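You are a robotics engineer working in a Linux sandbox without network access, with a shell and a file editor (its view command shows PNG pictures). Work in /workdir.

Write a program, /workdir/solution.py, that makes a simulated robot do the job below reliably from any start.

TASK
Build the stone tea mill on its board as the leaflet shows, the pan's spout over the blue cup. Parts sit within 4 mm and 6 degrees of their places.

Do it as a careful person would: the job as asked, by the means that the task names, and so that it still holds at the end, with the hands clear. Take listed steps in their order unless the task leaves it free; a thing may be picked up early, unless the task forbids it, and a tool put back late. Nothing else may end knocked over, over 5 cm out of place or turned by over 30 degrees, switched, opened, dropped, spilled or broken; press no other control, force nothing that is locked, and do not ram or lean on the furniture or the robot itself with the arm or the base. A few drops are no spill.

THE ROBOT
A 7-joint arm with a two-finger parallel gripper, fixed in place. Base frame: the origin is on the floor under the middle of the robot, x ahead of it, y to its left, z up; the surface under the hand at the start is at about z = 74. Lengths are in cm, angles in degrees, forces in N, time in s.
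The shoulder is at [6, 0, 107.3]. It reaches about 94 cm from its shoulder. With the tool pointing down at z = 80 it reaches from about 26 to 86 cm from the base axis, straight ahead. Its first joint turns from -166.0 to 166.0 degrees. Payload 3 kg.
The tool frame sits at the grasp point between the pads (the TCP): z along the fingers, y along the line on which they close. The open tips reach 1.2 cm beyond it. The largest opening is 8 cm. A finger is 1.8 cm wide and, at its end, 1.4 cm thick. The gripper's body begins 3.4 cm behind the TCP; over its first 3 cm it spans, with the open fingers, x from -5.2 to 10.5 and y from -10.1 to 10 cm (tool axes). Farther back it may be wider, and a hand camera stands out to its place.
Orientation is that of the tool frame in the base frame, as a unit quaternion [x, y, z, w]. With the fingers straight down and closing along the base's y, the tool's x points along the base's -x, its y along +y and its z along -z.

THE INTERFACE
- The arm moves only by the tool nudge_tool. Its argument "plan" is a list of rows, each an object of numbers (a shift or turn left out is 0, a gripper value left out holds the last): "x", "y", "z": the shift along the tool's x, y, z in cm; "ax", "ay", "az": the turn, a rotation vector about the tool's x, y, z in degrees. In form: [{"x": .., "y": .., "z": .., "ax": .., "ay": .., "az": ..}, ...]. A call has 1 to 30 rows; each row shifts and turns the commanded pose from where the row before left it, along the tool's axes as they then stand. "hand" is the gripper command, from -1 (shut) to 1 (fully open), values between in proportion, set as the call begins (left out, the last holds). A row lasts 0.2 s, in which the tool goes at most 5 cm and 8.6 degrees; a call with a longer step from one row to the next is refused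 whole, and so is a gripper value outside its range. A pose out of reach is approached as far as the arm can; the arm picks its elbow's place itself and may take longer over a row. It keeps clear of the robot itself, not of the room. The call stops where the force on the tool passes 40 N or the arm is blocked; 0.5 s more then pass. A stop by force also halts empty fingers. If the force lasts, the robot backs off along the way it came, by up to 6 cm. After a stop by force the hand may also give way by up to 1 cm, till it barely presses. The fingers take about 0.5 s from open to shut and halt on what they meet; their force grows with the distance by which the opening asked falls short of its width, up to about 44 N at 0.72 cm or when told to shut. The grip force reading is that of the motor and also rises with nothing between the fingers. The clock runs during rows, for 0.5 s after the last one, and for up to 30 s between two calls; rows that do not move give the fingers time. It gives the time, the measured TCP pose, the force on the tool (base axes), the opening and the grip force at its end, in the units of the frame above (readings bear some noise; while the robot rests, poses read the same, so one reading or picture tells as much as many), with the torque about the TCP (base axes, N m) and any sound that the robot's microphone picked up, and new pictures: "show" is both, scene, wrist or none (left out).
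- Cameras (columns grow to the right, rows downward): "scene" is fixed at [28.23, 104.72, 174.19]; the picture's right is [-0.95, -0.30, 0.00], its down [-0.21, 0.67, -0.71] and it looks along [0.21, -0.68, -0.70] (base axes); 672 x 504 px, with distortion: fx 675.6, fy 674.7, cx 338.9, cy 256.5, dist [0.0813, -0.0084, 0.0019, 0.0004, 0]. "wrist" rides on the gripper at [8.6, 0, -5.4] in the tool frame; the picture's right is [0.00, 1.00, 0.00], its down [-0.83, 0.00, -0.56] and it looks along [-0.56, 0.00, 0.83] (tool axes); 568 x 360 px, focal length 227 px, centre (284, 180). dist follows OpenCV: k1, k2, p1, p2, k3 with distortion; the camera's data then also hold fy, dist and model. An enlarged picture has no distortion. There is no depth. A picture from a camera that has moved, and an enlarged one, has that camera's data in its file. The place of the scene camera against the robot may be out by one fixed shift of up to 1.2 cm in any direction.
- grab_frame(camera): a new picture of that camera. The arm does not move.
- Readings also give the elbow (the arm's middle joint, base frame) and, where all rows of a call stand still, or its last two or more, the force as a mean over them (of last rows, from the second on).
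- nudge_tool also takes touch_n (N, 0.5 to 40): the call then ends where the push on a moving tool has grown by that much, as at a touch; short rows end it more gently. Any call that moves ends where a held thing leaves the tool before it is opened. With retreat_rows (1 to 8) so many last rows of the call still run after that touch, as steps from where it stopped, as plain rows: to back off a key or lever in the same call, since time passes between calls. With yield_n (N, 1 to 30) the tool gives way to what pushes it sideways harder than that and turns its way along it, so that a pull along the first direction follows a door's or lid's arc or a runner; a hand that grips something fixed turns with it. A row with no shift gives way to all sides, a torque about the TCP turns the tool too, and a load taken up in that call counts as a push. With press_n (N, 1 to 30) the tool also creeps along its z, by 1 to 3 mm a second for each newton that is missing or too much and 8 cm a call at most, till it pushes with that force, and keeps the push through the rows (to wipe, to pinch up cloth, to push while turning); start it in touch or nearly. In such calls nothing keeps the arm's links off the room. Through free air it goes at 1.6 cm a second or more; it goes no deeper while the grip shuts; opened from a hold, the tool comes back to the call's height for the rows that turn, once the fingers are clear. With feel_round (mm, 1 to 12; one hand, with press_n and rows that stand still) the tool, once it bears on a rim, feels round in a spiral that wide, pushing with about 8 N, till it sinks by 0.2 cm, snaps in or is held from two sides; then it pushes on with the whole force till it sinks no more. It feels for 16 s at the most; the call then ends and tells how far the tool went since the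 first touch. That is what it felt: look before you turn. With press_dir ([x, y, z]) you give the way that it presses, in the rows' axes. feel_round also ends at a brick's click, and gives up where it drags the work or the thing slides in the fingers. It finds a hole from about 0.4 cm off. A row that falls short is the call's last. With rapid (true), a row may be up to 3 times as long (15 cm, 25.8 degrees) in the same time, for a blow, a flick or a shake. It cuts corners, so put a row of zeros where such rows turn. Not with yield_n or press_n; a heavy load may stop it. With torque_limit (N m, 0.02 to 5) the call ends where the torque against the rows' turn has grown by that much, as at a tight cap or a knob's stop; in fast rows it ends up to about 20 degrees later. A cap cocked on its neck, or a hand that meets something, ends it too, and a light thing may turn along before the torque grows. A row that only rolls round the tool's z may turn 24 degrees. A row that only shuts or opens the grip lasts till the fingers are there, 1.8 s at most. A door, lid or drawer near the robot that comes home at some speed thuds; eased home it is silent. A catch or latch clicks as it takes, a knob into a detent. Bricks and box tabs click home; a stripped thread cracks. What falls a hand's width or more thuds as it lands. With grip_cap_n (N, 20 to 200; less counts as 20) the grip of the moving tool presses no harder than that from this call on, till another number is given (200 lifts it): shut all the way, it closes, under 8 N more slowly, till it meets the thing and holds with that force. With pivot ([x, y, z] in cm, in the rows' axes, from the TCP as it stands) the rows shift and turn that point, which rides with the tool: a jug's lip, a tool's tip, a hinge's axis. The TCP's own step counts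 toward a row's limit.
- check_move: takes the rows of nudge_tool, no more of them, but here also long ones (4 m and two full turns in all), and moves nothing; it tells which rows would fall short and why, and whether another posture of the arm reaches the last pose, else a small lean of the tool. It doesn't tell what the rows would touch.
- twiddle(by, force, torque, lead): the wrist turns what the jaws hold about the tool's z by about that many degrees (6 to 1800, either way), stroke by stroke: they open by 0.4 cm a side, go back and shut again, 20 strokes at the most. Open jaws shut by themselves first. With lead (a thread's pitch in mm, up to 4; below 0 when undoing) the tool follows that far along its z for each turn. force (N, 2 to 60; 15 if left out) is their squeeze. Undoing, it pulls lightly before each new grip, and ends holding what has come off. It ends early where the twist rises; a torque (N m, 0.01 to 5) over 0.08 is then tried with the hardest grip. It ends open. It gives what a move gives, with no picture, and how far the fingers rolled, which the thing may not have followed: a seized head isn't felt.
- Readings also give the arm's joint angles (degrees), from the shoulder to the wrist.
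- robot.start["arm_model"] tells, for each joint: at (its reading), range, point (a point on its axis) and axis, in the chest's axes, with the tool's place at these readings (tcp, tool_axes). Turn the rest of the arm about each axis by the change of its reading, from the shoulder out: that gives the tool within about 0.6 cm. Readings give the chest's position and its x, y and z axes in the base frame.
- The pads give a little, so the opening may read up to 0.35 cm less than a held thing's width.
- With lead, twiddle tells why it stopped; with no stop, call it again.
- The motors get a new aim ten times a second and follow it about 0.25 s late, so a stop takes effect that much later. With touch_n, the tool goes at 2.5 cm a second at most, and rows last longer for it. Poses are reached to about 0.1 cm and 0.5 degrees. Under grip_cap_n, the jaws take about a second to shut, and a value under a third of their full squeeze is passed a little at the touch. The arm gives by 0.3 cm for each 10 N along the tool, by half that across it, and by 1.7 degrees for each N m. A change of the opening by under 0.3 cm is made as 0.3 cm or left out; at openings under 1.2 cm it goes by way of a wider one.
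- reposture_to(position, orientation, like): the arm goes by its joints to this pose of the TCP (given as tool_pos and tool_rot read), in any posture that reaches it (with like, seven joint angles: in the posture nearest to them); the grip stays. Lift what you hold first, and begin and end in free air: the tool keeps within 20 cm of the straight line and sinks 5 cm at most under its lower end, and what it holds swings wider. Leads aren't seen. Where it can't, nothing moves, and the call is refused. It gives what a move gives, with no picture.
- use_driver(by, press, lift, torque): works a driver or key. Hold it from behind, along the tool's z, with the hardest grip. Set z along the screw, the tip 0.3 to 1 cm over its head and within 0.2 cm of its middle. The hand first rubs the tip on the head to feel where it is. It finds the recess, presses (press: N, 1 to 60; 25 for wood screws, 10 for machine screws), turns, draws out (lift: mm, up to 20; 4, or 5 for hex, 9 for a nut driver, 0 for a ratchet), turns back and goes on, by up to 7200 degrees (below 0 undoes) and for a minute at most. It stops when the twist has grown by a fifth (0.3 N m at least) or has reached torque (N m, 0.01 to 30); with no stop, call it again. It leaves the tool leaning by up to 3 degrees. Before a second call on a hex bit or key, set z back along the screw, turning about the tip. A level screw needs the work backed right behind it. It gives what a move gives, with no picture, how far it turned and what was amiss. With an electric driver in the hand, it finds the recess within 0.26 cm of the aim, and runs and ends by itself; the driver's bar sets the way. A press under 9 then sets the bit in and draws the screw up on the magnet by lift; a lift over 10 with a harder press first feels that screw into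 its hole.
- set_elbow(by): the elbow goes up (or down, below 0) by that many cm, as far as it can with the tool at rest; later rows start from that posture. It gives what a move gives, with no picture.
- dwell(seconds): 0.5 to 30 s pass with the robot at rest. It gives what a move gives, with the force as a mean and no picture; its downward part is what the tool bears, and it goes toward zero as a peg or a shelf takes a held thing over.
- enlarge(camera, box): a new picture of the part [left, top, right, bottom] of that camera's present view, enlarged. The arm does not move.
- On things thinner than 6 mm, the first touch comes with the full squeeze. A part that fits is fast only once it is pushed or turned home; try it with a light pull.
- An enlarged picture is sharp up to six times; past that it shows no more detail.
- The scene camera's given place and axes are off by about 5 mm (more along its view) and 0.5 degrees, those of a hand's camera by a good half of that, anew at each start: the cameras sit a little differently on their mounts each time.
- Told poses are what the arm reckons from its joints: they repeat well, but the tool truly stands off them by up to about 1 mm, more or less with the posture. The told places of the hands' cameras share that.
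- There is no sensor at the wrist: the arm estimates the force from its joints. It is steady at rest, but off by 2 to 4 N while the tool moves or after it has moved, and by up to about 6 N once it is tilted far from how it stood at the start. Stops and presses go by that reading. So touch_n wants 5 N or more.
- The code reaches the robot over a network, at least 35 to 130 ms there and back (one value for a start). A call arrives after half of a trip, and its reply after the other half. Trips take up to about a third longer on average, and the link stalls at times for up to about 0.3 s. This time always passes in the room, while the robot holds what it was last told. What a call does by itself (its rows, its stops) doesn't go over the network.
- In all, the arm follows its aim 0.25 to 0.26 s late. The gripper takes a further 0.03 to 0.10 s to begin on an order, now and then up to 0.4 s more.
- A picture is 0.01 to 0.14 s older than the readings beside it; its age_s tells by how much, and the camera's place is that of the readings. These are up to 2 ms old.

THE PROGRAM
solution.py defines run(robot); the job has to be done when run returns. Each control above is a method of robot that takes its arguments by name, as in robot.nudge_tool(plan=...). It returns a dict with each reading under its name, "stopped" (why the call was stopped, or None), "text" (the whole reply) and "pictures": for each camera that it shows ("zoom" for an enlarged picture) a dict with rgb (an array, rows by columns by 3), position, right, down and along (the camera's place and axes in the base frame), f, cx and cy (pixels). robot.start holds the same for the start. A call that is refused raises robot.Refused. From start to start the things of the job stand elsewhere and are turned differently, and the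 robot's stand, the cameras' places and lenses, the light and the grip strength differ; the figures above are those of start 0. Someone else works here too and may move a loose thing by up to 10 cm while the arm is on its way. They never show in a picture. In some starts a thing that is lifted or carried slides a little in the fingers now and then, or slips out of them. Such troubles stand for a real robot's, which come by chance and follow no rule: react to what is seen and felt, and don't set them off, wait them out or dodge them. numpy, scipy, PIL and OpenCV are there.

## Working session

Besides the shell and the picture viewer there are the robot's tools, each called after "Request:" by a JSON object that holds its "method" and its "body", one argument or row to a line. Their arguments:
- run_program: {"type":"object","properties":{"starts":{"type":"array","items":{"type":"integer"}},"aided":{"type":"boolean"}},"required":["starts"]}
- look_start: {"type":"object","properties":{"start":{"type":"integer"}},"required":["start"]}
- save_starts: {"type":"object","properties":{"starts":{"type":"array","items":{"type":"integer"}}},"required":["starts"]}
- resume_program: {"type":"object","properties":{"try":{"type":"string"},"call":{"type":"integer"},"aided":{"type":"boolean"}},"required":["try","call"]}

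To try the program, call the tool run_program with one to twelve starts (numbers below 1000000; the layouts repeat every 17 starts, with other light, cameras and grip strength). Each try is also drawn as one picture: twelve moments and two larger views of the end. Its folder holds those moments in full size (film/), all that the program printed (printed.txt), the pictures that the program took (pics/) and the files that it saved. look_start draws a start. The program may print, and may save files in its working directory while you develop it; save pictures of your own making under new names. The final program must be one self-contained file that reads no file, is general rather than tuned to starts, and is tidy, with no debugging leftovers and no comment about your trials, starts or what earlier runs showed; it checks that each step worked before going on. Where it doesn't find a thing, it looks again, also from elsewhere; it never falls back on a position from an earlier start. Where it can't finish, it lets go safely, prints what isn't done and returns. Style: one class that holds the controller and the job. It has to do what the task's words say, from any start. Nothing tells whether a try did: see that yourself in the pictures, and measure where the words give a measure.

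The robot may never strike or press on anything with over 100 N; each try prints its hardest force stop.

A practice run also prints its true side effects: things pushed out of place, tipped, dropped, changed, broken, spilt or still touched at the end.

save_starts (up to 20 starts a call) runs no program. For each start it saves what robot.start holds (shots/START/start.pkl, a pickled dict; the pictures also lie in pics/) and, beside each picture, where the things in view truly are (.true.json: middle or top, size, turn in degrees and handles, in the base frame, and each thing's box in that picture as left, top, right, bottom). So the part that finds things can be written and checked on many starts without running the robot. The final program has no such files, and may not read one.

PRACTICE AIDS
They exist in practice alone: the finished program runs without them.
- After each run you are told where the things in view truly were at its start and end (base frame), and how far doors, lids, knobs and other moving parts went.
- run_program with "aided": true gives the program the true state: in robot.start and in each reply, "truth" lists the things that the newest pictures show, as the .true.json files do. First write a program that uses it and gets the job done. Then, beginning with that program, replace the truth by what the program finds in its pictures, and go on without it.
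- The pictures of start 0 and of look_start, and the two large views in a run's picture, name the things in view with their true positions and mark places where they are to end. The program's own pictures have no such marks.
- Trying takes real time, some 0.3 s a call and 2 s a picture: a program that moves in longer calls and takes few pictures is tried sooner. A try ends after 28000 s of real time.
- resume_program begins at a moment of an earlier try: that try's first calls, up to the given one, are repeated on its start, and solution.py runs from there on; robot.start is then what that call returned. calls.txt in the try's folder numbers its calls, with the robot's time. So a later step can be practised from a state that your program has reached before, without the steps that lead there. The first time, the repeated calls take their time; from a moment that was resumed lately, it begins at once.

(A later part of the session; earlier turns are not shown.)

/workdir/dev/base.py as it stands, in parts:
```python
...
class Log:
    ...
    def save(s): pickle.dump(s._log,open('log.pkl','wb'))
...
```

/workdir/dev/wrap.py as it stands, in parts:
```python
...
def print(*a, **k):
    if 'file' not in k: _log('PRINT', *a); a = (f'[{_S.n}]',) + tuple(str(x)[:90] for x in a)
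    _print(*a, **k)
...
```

View /workdir/runs/038_start100/film.png

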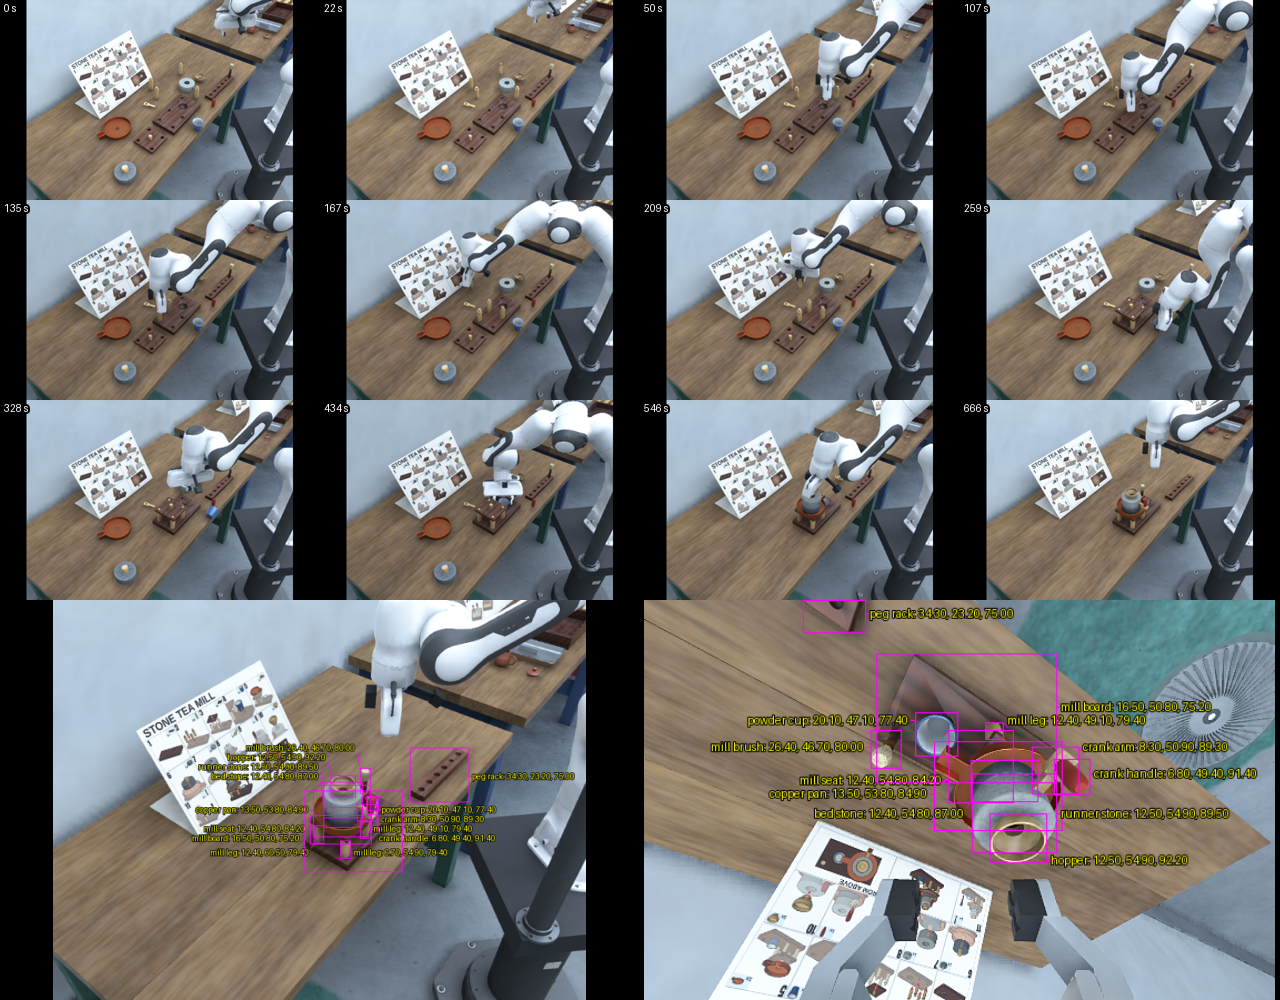

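```bash
cd /workdir; head -5 runs/038_start100/calls.txt | cut -c1-400; grep -n -i "stopp\|force on" runs/038_start*/calls.txt | grep -i "40 N" | cut -c1-400; for s in 100 101 102 103 104 105 106 107 108 109; do echo "== $s"; cat runs/038_start$s/printed.txt; ls runs/038_start$s/film | tr '\n' ' '; echo; done
```

```text
1 0.1 s check_move
2 1.9 s nudge_tool
3 1.9 s grab_frame
4 2.0 s enlarge
5 2.0 s enlarge
== 100
leg 4: the arm did not arrive (stopped in row 4: the force on the tool passed its limit at 40 N (the readings are from after the stop); the commanded pose is now the measured one)
cup: it slipped out of the fingers
cup: the fingers did not get round it
The tea mill is built.
00_0s.png 01_22s.png 02_50s.png 03_107s.png 04_135s.png 05_167s.png 06_209s.png 07_259s.png 08_328s.png 09_434s.png 10_546s.png 11_666s.png 
== 101
The tea mill is built.
00_0s.png 01_22s.png 02_47s.png 03_95s.png 04_119s.png 05_153s.png 06_193s.png 07_241s.png 08_300s.png 09_353s.png 10_447s.png 11_547s.png 
== 102
The tea mill is built.
00_0s.png 01_21s.png 02_37s.png 03_91s.png 04_116s.png 05_140s.png 06_175s.png 07_205s.png 08_258s.png 09_324s.png 10_383s.png 11_473s.png 
== 103
crank arm: it slipped out of the fingers
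crank arm: it slipped out of the fingers
crank arm: it slipped out of the fingers
The tea mill is built.
00_0s.png 01_23s.png 02_48s.png 03_107s.png 04_141s.png 05_176s.png 06_219s.png 07_274s.png 08_340s.png 09_470s.png 10_587s.png 11_690s.png 
== 104
bed stone: it slipped out of the fingers
The tea mill is built.
00_0s.png 01_22s.png 02_49s.png 03_94s.png 04_119s.png 05_149s.png 06_189s.png 07_236s.png 08_299s.png 09_353s.png 10_440s.png 11_524s.png 
== 105
The tea mill is built.
00_0s.png 01_21s.png 02_37s.png 03_94s.png 04_114s.png 05_142s.png 06_173s.png 07_217s.png 08_261s.png 09_326s.png 10_387s.png 11_467s.png 
== 106
The tea mill is built.
00_0s.png 01_25s.png 02_44s.png 03_100s.png 04_124s.png 05_156s.png 06_184s.png 07_232s.png 08_292s.png 09_364s.png 10_426s.png 11_512s.png 
== 107
The tea mill is built.
00_0s.png 01_22s.png 02_40s.png 03_94s.png 04_121s.png 05_154s.png 06_181s.png 07_229s.png 08_290s.png 09_358s.png 10_424s.png 11_523s.png 
== 108
leg 1: it is not in the fingers as it was
cup: it slipped out of the fingers
crank arm: it slipped out of the fingers
The tea mill is built.
00_0s.png 01_22s.png 02_47s.png 03_101s.png 04_140s.png 05_182s.png 06_238s.png 07_302s.png 08_375s.png 09_465s.png 10_575s.png 11_710s.png 
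== 109
hopper: the hopper is not where it was
The tea mill is built.
00_0s.png 01_22s.png 02_46s.png 03_93s.png 04_120s.png 05_151s.png 06_192s.png 07_241s.png 08_303s.png 09_358s.png 10_445s.png 11_531s.png 
```

View /workdir/runs/038_start104/film.png

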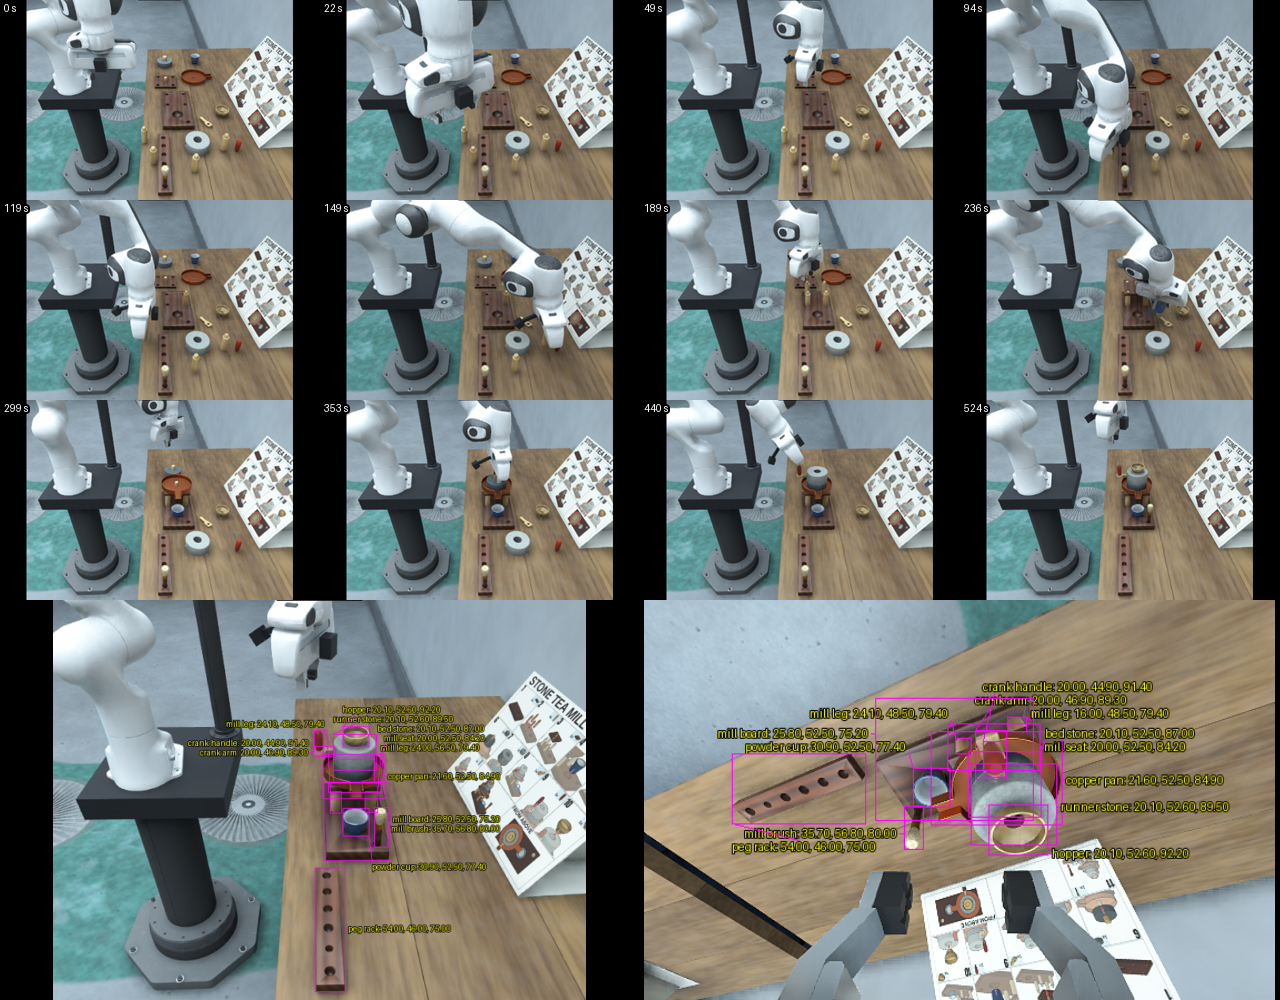

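View /workdir/runs/038_start108/film.png

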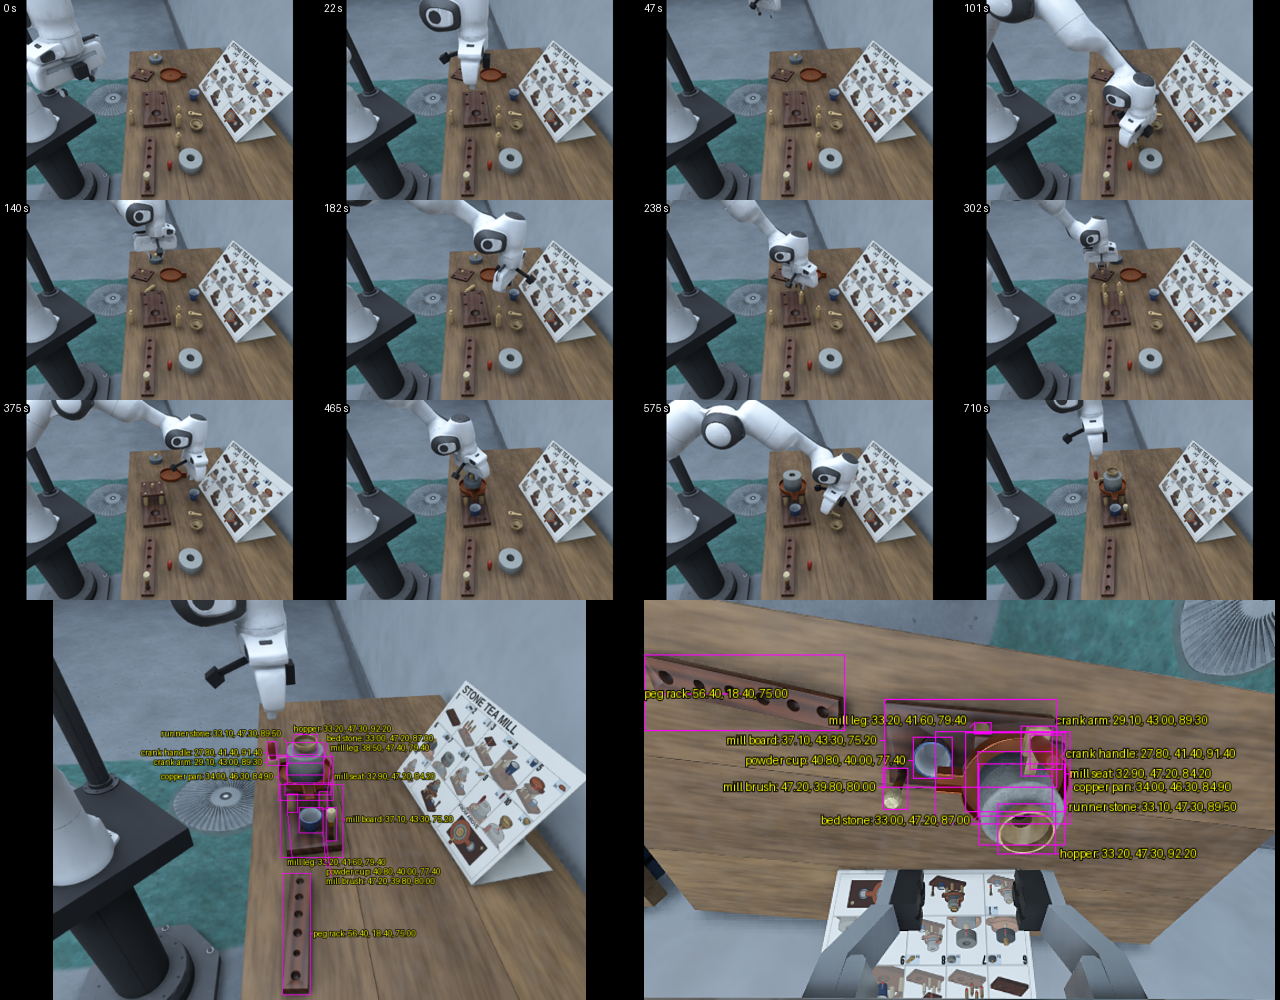

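```bash
cd /workdir; mkdir -p /tmp/ends; python3 -c "
from PIL import Image
for s in range(100,110):
    im=Image.open(f'runs/038_start{s}/film.png'); w,h=im.size
    im.crop((0,600,w,h)).resize((int(w*1.5),int((h-600)*1.5)),Image.LANCZOS).save(f'/tmp/ends/e{s}.png')
"; find runs/038_start100 -name '*.json' | head -3; find runs/038_start100 -name '*true*' | head
```

```text
runs/038_start100/pics/458_zoom.json
runs/038_start100/pics/298_zoom.json
runs/038_start100/pics/477_zoom.json
```

View /workdir/runs/038_start101/film.png

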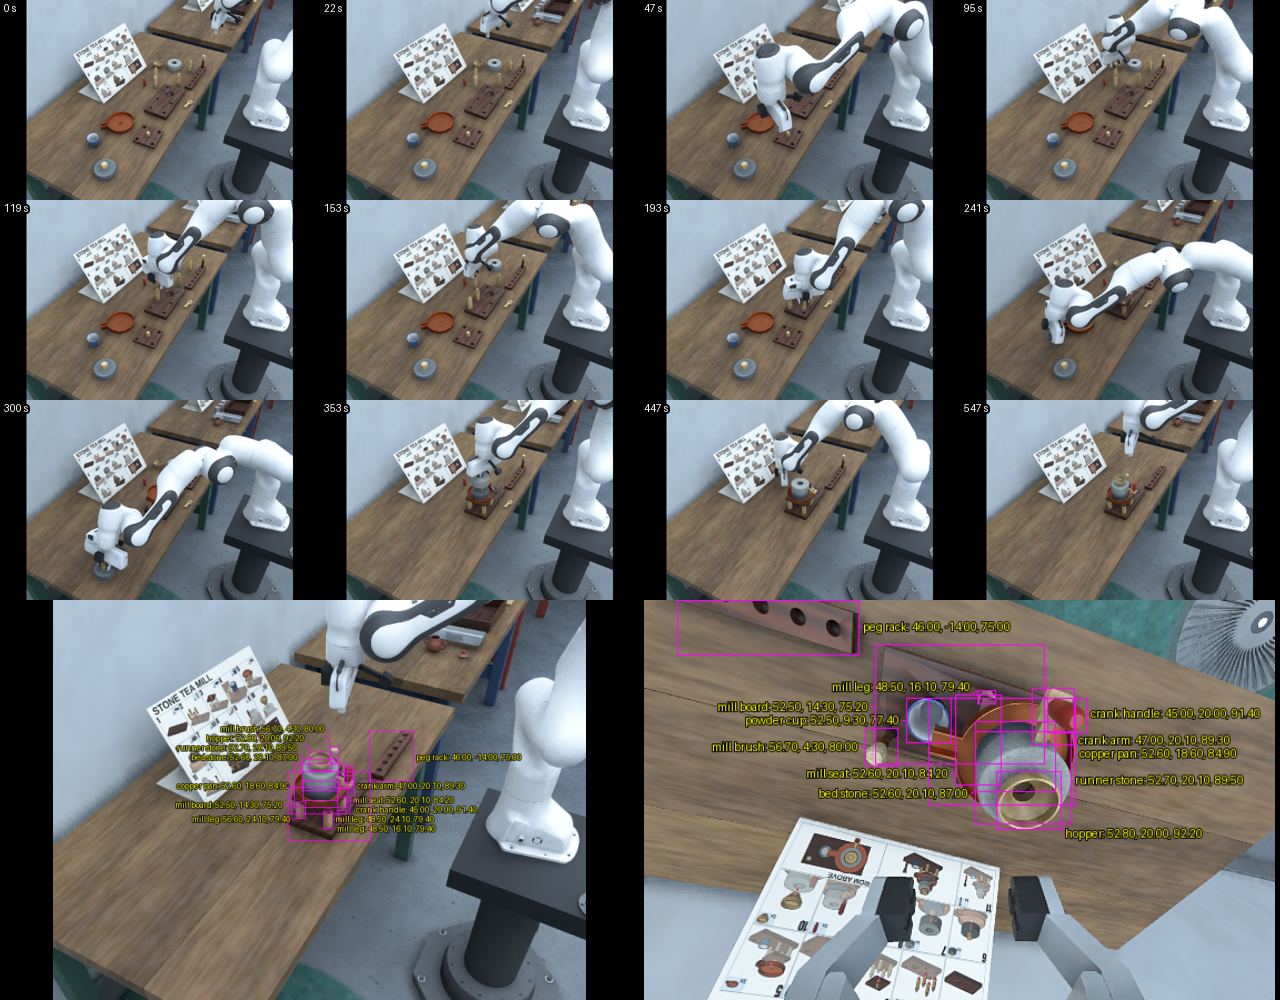

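View /workdir/runs/038_start102/film.png

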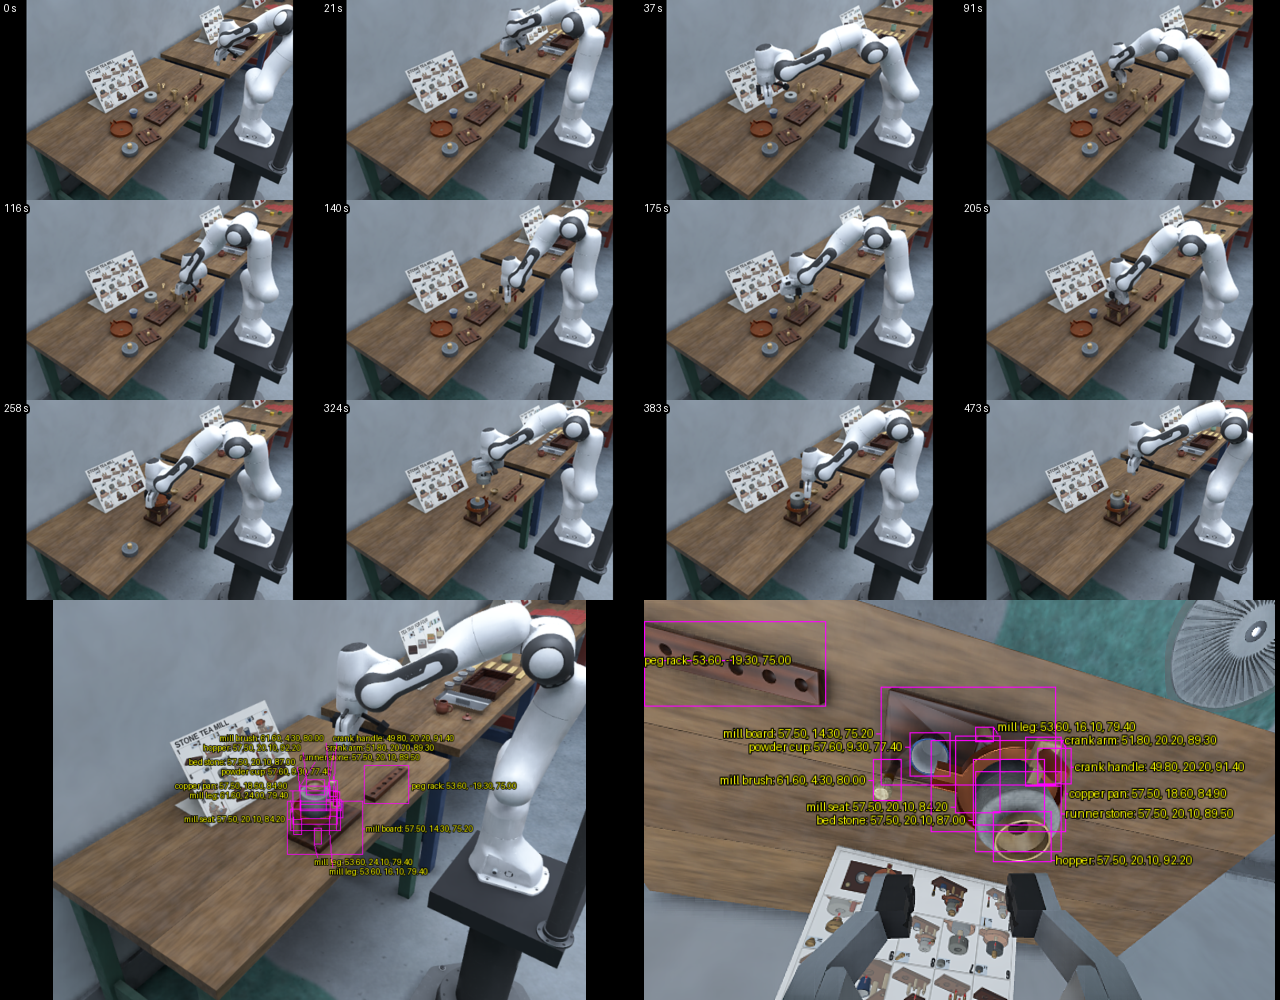

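View /workdir/runs/038_start103/film.png

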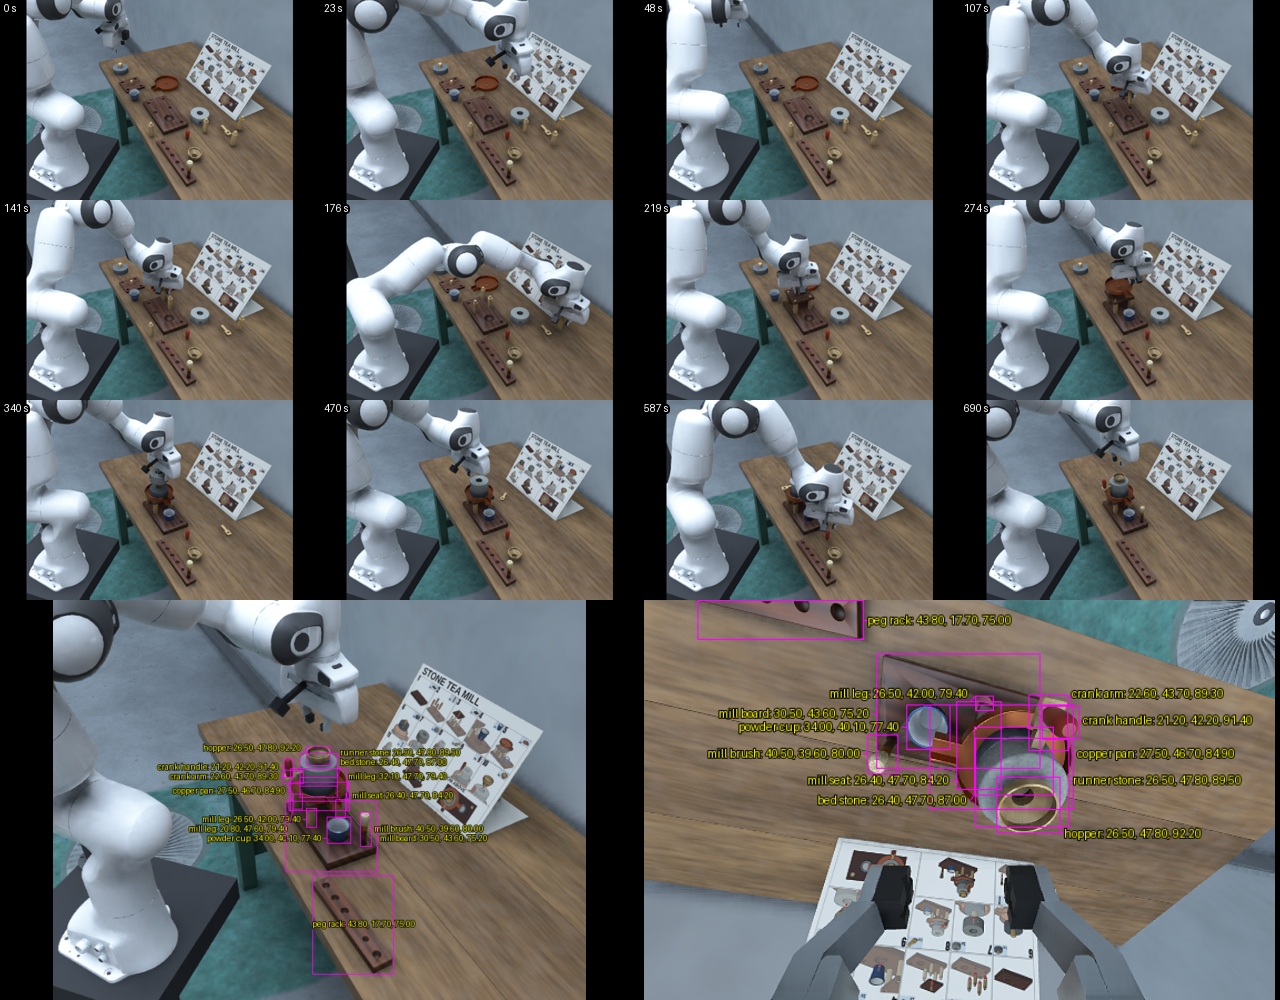

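View /workdir/runs/038_start105/film.png

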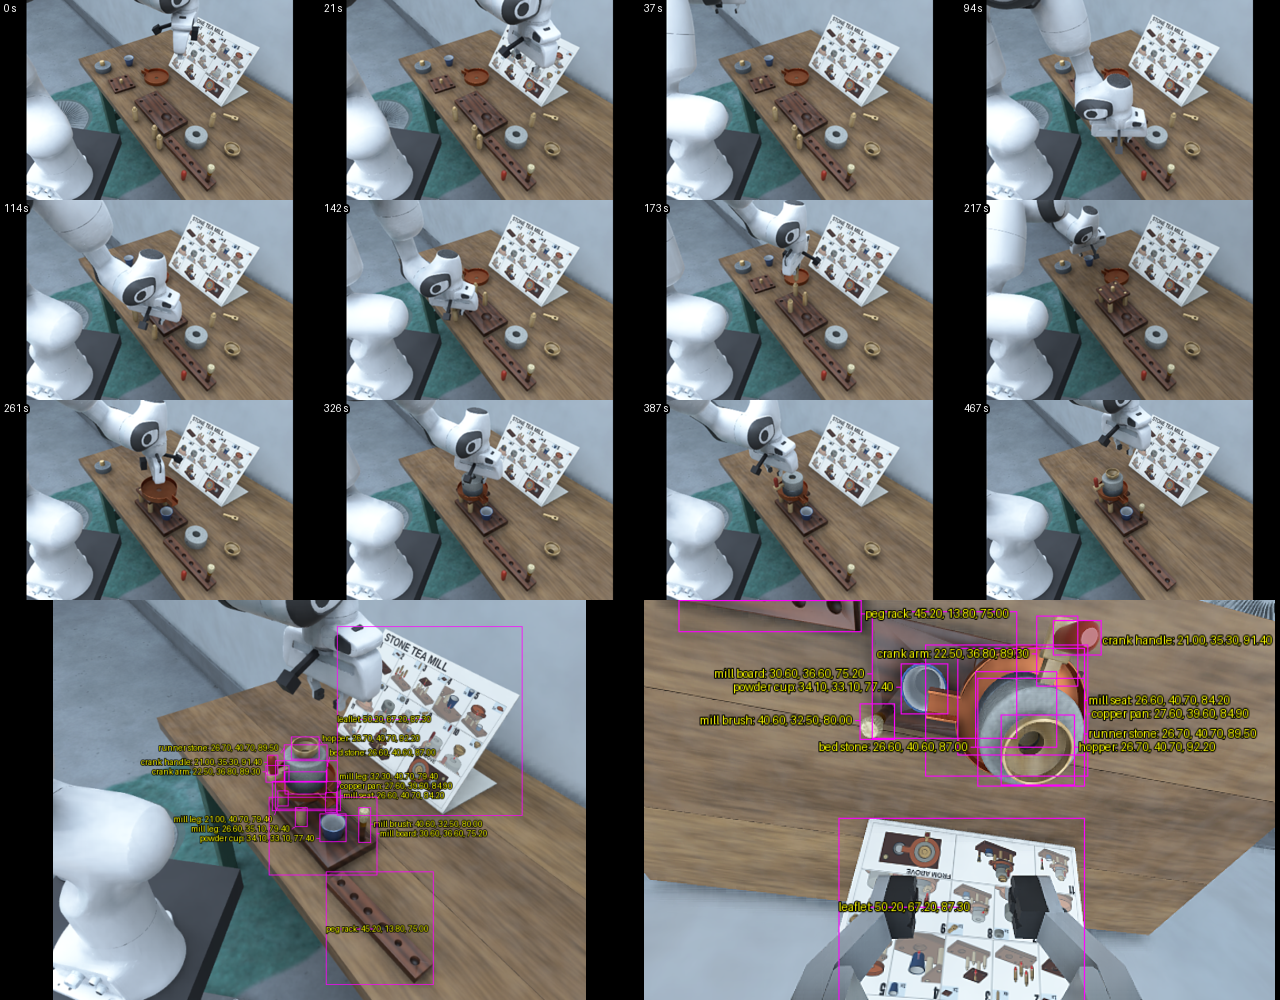

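View /workdir/runs/038_start106/film.png

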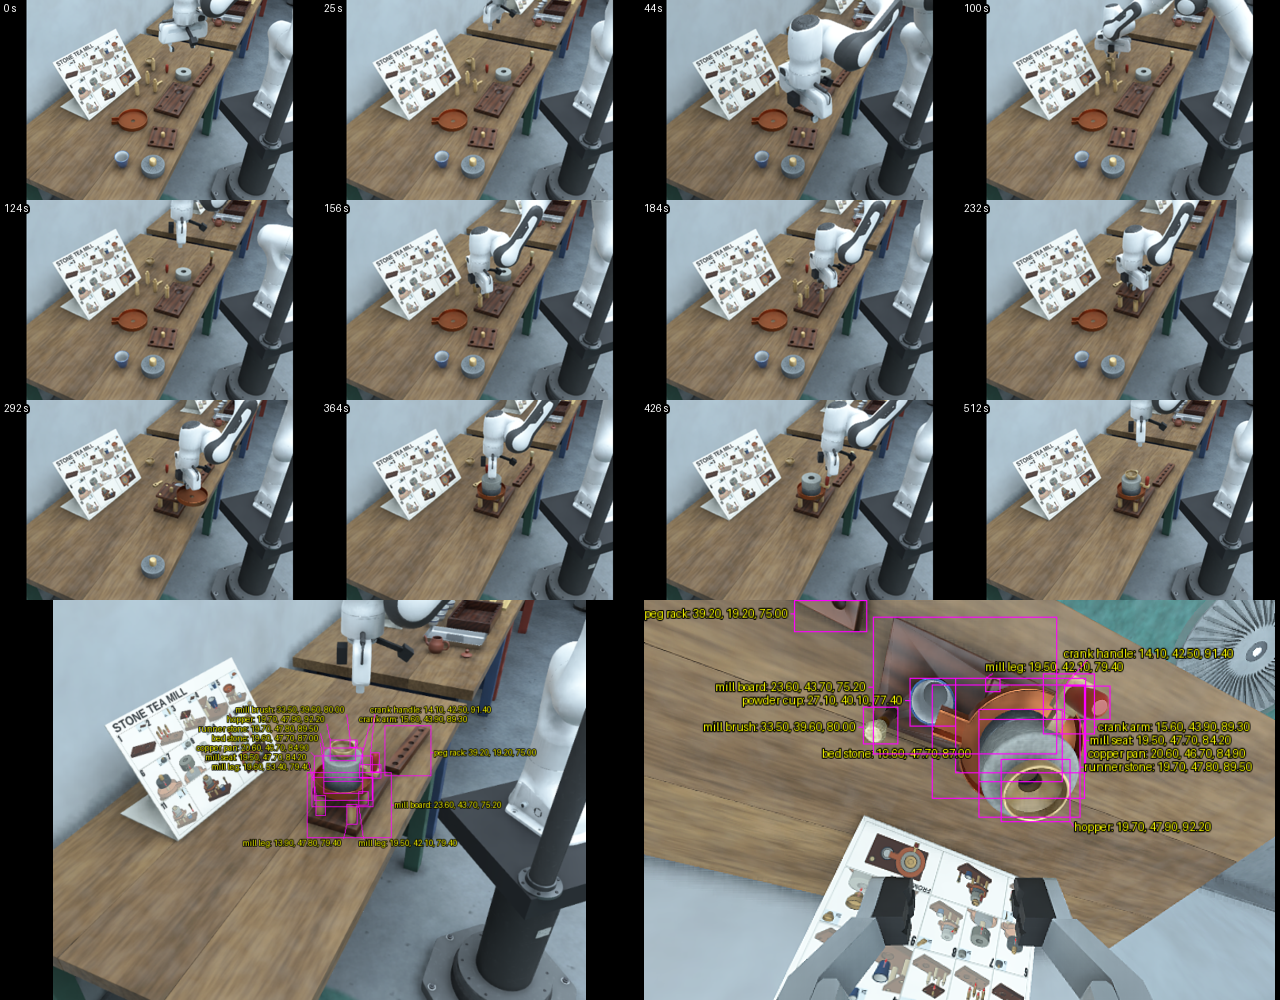

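View /workdir/runs/038_start107/film.png

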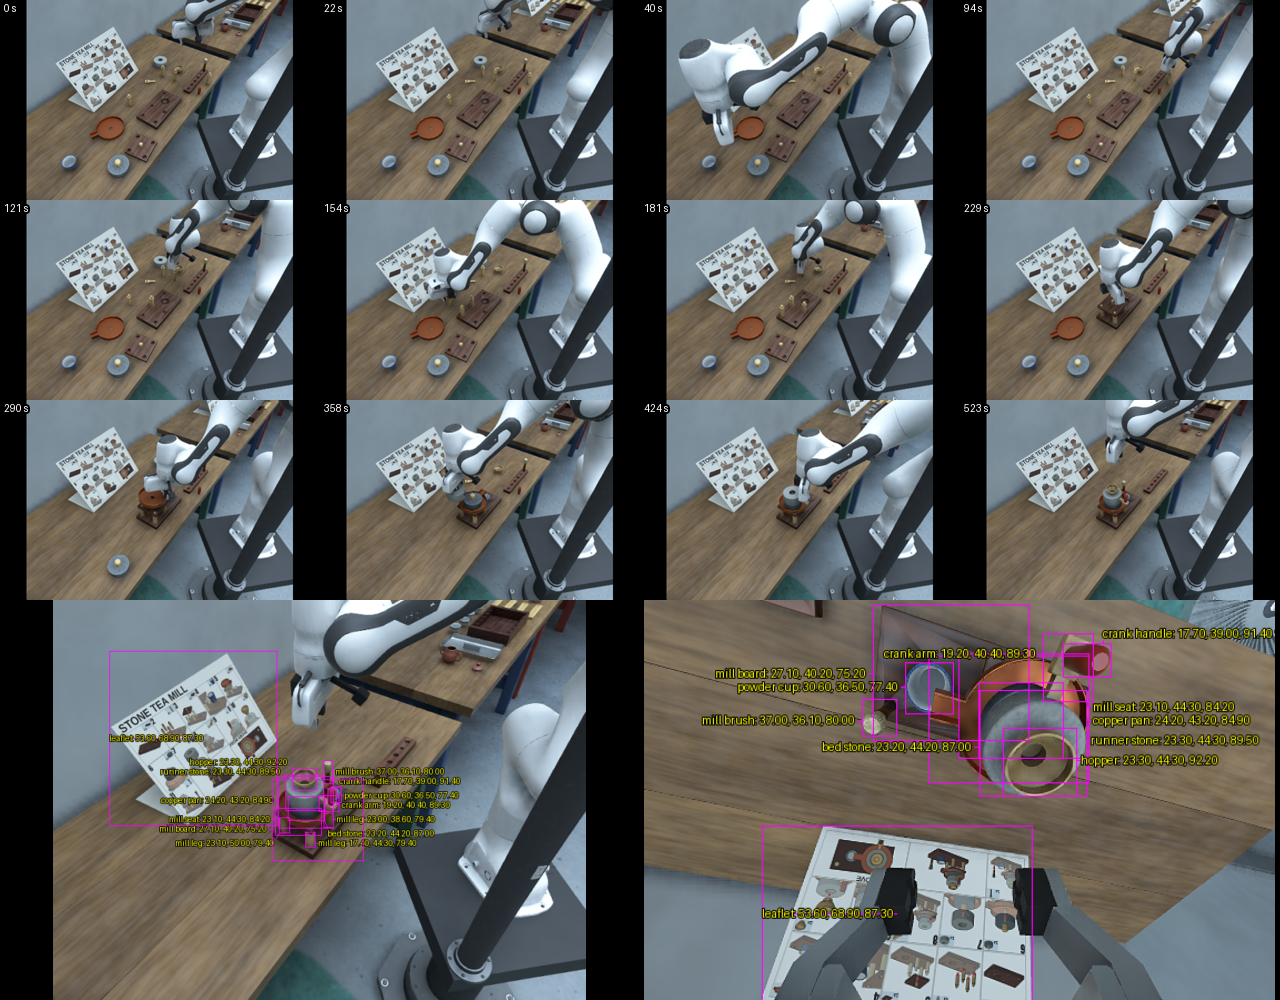

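View /workdir/runs/038_start109/film.png

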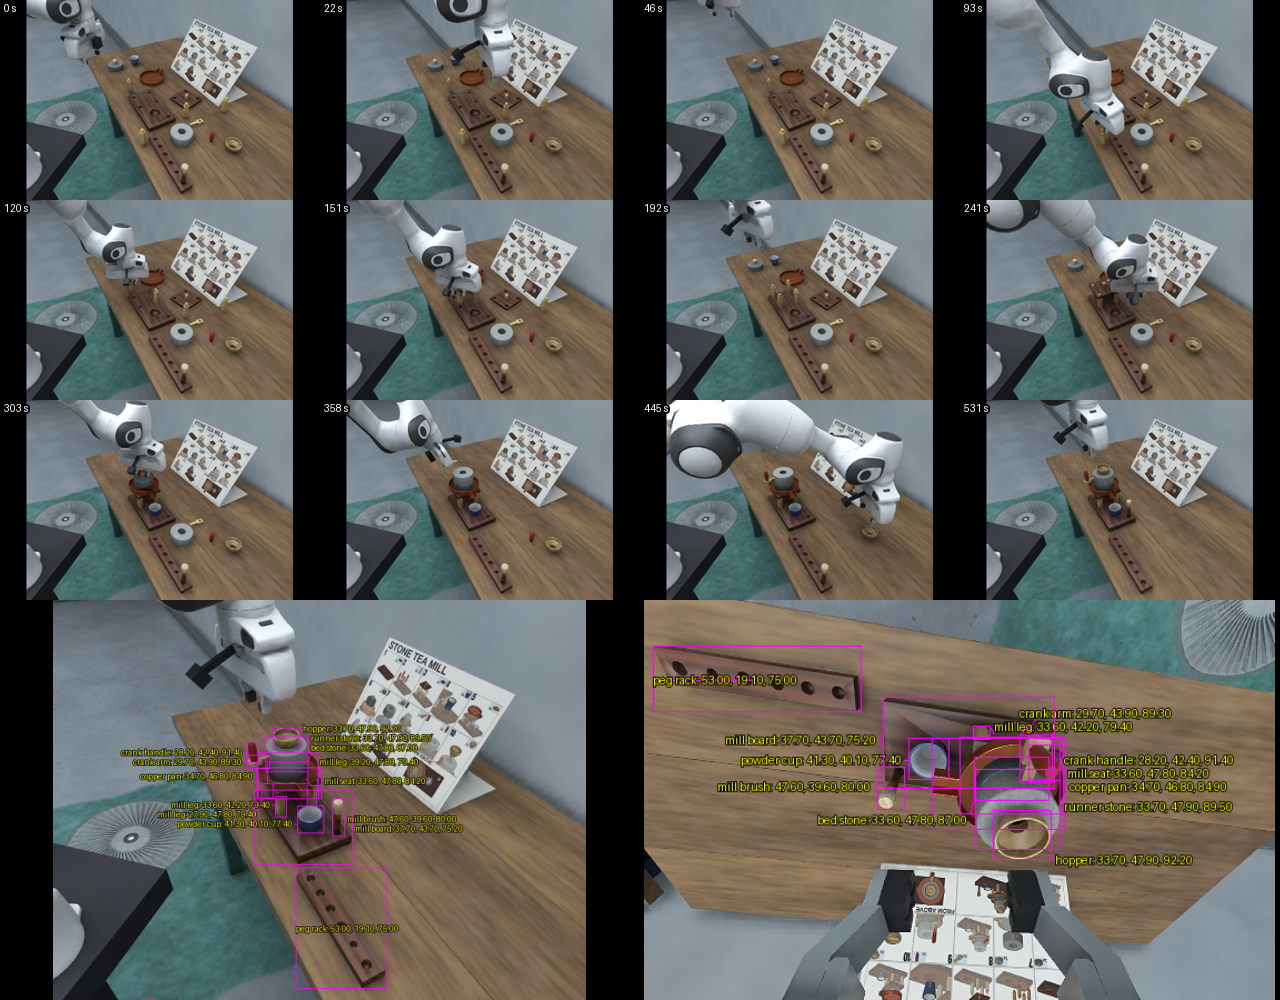

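```bash
cd /workdir; cat > dev/ends038.py <<'EOF'
import numpy as np
N=['board','cup','seat','pan','bed','runner','crank','handle','hopper','brush']
T=dict(board=(0,0),cup=(5.05,0),seat=(-5.75,0),pan=(-4.25,0),bed=(-5.75,0),runner=(-5.75,0),crank=(-5.75,-5.65),handle=(-5.75,-7.62),hopper=(-5.75,0),brush=(9.95,4.2))
D={
100:[(16.5,50.8),(20.1,47.1),(12.4,54.8),(13.5,53.8),(12.4,54.8),(12.5,54.9),(8.3,50.9),(6.8,49.4),(12.5,54.9),(26.4,46.7)],
101:[(52.5,14.3),(52.5,9.3),(52.6,20.1),(52.6,18.6),(52.6,20.1),(52.7,20.1),(47.0,20.1),(45.0,20.0),(52.8,20.0),(56.7,4.3)],
102:[(57.5,14.3),(57.6,9.3),(57.5,20.1),(57.5,18.6),(57.5,20.1),(57.5,20.1),(51.8,20.2),(49.8,20.2),(57.5,20.1),(61.6,4.3)],
103:[(30.5,43.6),(34.0,40.1),(26.4,47.7),(27.5,46.7),(26.4,47.7),(26.5,47.8),(22.6,43.7),(21.2,42.2),(26.5,47.8),(40.5,39.6)],
104:[(25.8,52.5),(30.9,52.5),(20.0,52.5),(21.6,52.5),(20.1,52.5),(20.1,52.6),(20.0,46.9),(20.0,44.9),(20.1,52.6),(35.7,56.8)],
105:[(30.6,36.6),(34.1,33.1),(26.6,40.7),(27.6,39.6),(26.6,40.6),(26.7,40.7),(22.5,36.8),(21.0,35.3),(26.7,40.7),(40.6,32.5)],
106:[(23.6,43.7),(27.1,40.1),(19.5,47.7),(20.6,46.7),(19.6,47.7),(19.7,47.8),(15.6,43.9),(14.1,42.5),(19.7,47.9),(33.5,39.6)],
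107:[(27.1,40.2),(30.6,36.5),(23.1,44.3),(24.2,43.2),(23.2,44.2),(23.3,44.3),(19.2,40.4),(17.7,39.0),(23.3,44.3),(37.0,36.1)],
108:[(37.1,43.3),(40.8,40.0),(32.9,47.2),(34.0,46.3),(33.0,47.2),(33.1,47.3),(29.1,43.0),(27.8,41.4),(33.1,47.3),(47.2,39.8)],
109:[(37.7,43.7),(41.3,40.1),(33.6,47.8),(34.7,46.8),(33.6,47.8),(33.7,47.9),(29.7,43.9),(28.2,42.4),(33.7,47.9),(47.6,39.6)]}
for s,v in D.items():
    p={n:np.array(q)-v[0] for n,q in zip(N,v)}
    # board yaw from the parts that sit in the board's own holes
    z=sum(complex(*p[n])*np.conj(complex(*T[n])) for n in('cup','seat','brush')); a=z/abs(z)
    e={n:abs(complex(*p[n])/a-complex(*T[n])) for n in N[1:]}
    sw=np.degrees(np.angle((complex(*p['handle'])-complex(*p['runner']))/a/-1j))
    print(s,'yaw %.1f'%np.degrees(np.angle(a)),'worst %s %.2f'%max(e.items(),key=lambda k:k[1]),'crank swing %.1f'%sw)
EOF
python3 dev/ends038.py; awk '$2>150 && $2<215' runs/038_start100/calls.txt | grep -v "check_move\|enlarge" | tr '\n' ';'; echo; ls runs/038_start100/pics | wc -l; cat runs/038_start100/pics/298_zoom.json
```

```text
100 yaw -45.2 worst handle 0.27 crank swing -0.8
101 yaw -90.3 worst hopper 0.28 crank swing 1.0
102 yaw -90.2 worst handle 0.16 crank swing -0.5
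103 yaw -44.8 worst crank 0.17 crank swing 1.4
104 yaw 0.4 worst runner 0.15 crank swing -1.1
105 yaw -45.3 worst runner 0.15 crank swing -1.3
106 yaw -45.2 worst hopper 0.19 crank swing -1.3
107 yaw -45.6 worst runner 0.22 crank swing -1.0
108 yaw -42.1 worst runner 0.30 crank swing 0.2
109 yaw -45.3 worst runner 0.13 crank swing 0.3
138 150.4 s nudge_tool;140 150.6 s grab_frame;142 151.9 s nudge_tool;144 153.3 s nudge_tool;145 155.6 s nudge_tool;146 156.6 s nudge_tool;147 158.7 s nudge_tool;150 160.7 s nudge_tool;152 163.4 s nudge_tool;154 164.9 s nudge_tool;155 167.2 s nudge_tool;157 168.3 s nudge_tool;158 170.0 s nudge_tool;161 171.8 s nudge_tool;163 175.3 s nudge_tool;165 176.3 s nudge_tool;166 177.7 s nudge_tool;167 179.4 s nudge_tool;170 185.7 s nudge_tool;171 185.7 s grab_frame;174 187.9 s nudge_tool;175 188.0 s grab_frame;178 190.7 s nudge_tool;179 190.8 s grab_frame;182 194.0 s nudge_tool;183 194.1 s grab_frame;186 197.2 s nudge_tool;187 197.3 s grab_frame;190 199.9 s nudge_tool;192 202.2 s nudge_tool;194 203.5 s nudge_tool;195 205.8 s nudge_tool;197 206.9 s nudge_tool;198 208.6 s nudge_tool;201 212.9 s nudge_tool;
420
{"position": [18.81, 54.21, 97.88], "right": [0.7232, -0.6907, -0.0022], "down": [-0.5713, -0.5999, 0.5601], "along": [-0.3882, -0.4038, -0.8284], "f": 461.4, "cx": 282.0, "cy": 191.2, "age_s": 0.041}
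```

View /workdir/runs/038_start100/film/05_167s.png

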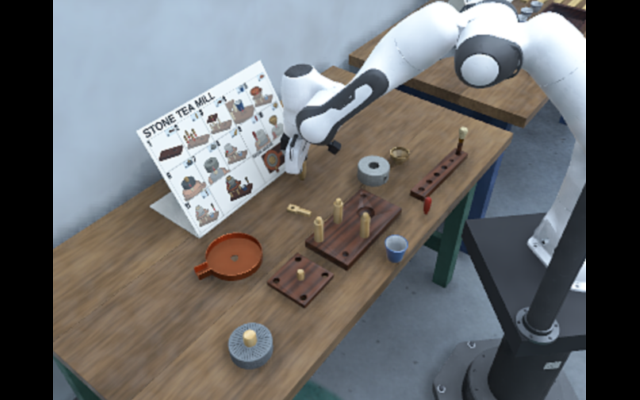

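```bash
cd /workdir; ls src dev; cat mk.sh; grep -n -i "leaflet" solution.py; ls runs/038_start100/pics | sed -n 1,420p | grep png | awk -F_ '$1>=130 && $1<=200' | tr '\n' ' '; sed -n 136,172p runs/038_start100/calls.txt | tr '\n' ';'
```

```text
dev:
base.py
collect_body.py
core.py
crop.py
e40.py
e41.py
e42.py
e43.py
ed.py
ends038.py
env.py
ev.py
inj_a.py
inj_b.py
inj_c.py
m1.py
m2.py
m3.py
meas.py
mk350.py
mount5.npy
mounts.pkl
pics.py
probe1.py
r_a.txt
r_b.txt
r_new.txt
r_old.txt
reg.py
show.sh
sum.sh
sv.py
sv_015_start1.pkl
sv_015_start2.pkl
sv_015_start3.pkl
sv_015_start4.pkl
sv_015_start5.pkl
sv_015_start6.pkl
sv_015_start7.pkl
sv_015_start8.pkl
sv_016_start11.pkl
sv_016_start14.pkl
sv_016_start15.pkl
sv_016_start16.pkl
sv_016_start3.pkl
sv_016_start5.pkl
sv_016_start8.pkl
sv_017_start1.pkl
sv_017_start11.pkl
sv_017_start14.pkl
sv_017_start16.pkl
sv_017_start3.pkl
sv_017_start4.pkl
sv_017_start6.pkl
sv_017_start7.pkl
sv_019_start3.pkl
sv_020_start0.pkl
sv_020_start14.pkl
sv_020_start16.pkl
sv_020_start2.pkl
sv_020_start4.pkl
sv_020_start5.pkl
sv_020_start8.pkl
sv_020_start9.pkl
sv_023_start26.pkl
sv_023_start27.pkl
sv_023_start29.pkl
sv_023_start30.pkl
sv_023_start31.pkl
sv_023_start32.pkl
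t1.py
t10.py
t11.py
t12.py
t13.py
t14.out
t14.py
t15.py
t16.py
t17.py
t18.py
t19.py
t2.py
t20.py
t21.py
t22.py
t23.py
t24.py
t25.py
t26.py
t27.py
t3.py
t4.py
t5.py
t6.py
t7.py
t8.py
t9.py
t9b.py
viz.py
wrap.py
x1.py
x2.py
x_rec.py

src:
a_geom.py
b_hand.py
c_things.py
d_vision.py
e_search.py
f_room.py
g_robot.py
#!/bin/bash
# mk.sh [final | state.pkl]
cd /workdir
if [ "$1" = final ]; then cat src/?_*.py > solution.py
else { cat src/?_*.py; echo; echo "RESUME = '${1:+/workdir/$1}'"; cat dev/wrap.py; [ -n "$2" ] && cat $2; } > solution.py; fi
python -m py_compile solution.py && wc -l solution.py
1:"""Build the stone tea mill on its board, in the order of the leaflet.
276:LEAFLET = make_shape(
366:PARTS = {           # in the leaflet's order
395:SHAPES = {'board': BOARD, 'leaflet': LEAFLET, 'rack': RACK,
570:SEARCH_ORDER = ['leaflet', 'rack', 'seat', 'pan', 'runner stone', 'bed stone', 'cup',
572:BEHIND_BOARD = (0, 30, 0)           # about where the leaflet is sought, in the board's frame
619:    if shape is LEAFLET:
700:    """Whether a shape has nothing under it, as a picture of it on the leaflet."""
702:    relief = make_relief([thing for thing in others if thing[0] is not LEAFLET])
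738:        if shape is LEAFLET:
1276:        self.find_upright('leaflet', views, apply(self.poses['board'], BEHIND_BOARD), 30)
1279:        self.poses.pop('leaflet', None)
1295:                at, reach = (BEHIND_BOARD, 30) if name == 'leaflet' else (BOARD.middle, 65)
1319:            for name in ['board', 'rack', 'leaflet', *reversed(PARTS)]:
131_zoom.png 132_zoom.png 136_zoom.png 142_zoom.png 147_zoom.png 151_zoom.png 154_zoom.png 158_zoom.png 159_wrist.png 162_zoom.png 168_zoom.png 173_zoom.png 177_zoom.png 180_zoom.png 185_zoom.png 190_zoom.png 194_wrist.png 195_zoom.png 198_wrist.png 199_zoom.png 136 145.5 s enlarge;137 146.1 s check_move;138 150.4 s nudge_tool;139 150.5 s enlarge;140 150.6 s grab_frame;141 150.7 s check_move;142 151.9 s nudge_tool;143 151.9 s enlarge;144 153.3 s nudge_tool;145 155.6 s nudge_tool;146 156.6 s nudge_tool;147 158.7 s nudge_tool;148 158.8 s enlarge;149 159.9 s check_move;150 160.7 s nudge_tool;151 160.9 s check_move;152 163.4 s nudge_tool;153 163.5 s enlarge;154 164.9 s nudge_tool;155 167.2 s nudge_tool;156 167.3 s enlarge;157 168.3 s nudge_tool;158 170.0 s nudge_tool;159 170.1 s enlarge;160 170.6 s check_move;161 171.8 s nudge_tool;162 172.2 s check_move;163 175.3 s nudge_tool;164 175.3 s enlarge;165 176.3 s nudge_tool;166 177.7 s nudge_tool;167 179.4 s nudge_tool;168 179.5 s enlarge;169 179.8 s check_move;170 185.7 s nudge_tool;171 185.7 s grab_frame;172 185.8 s enlarge;
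```

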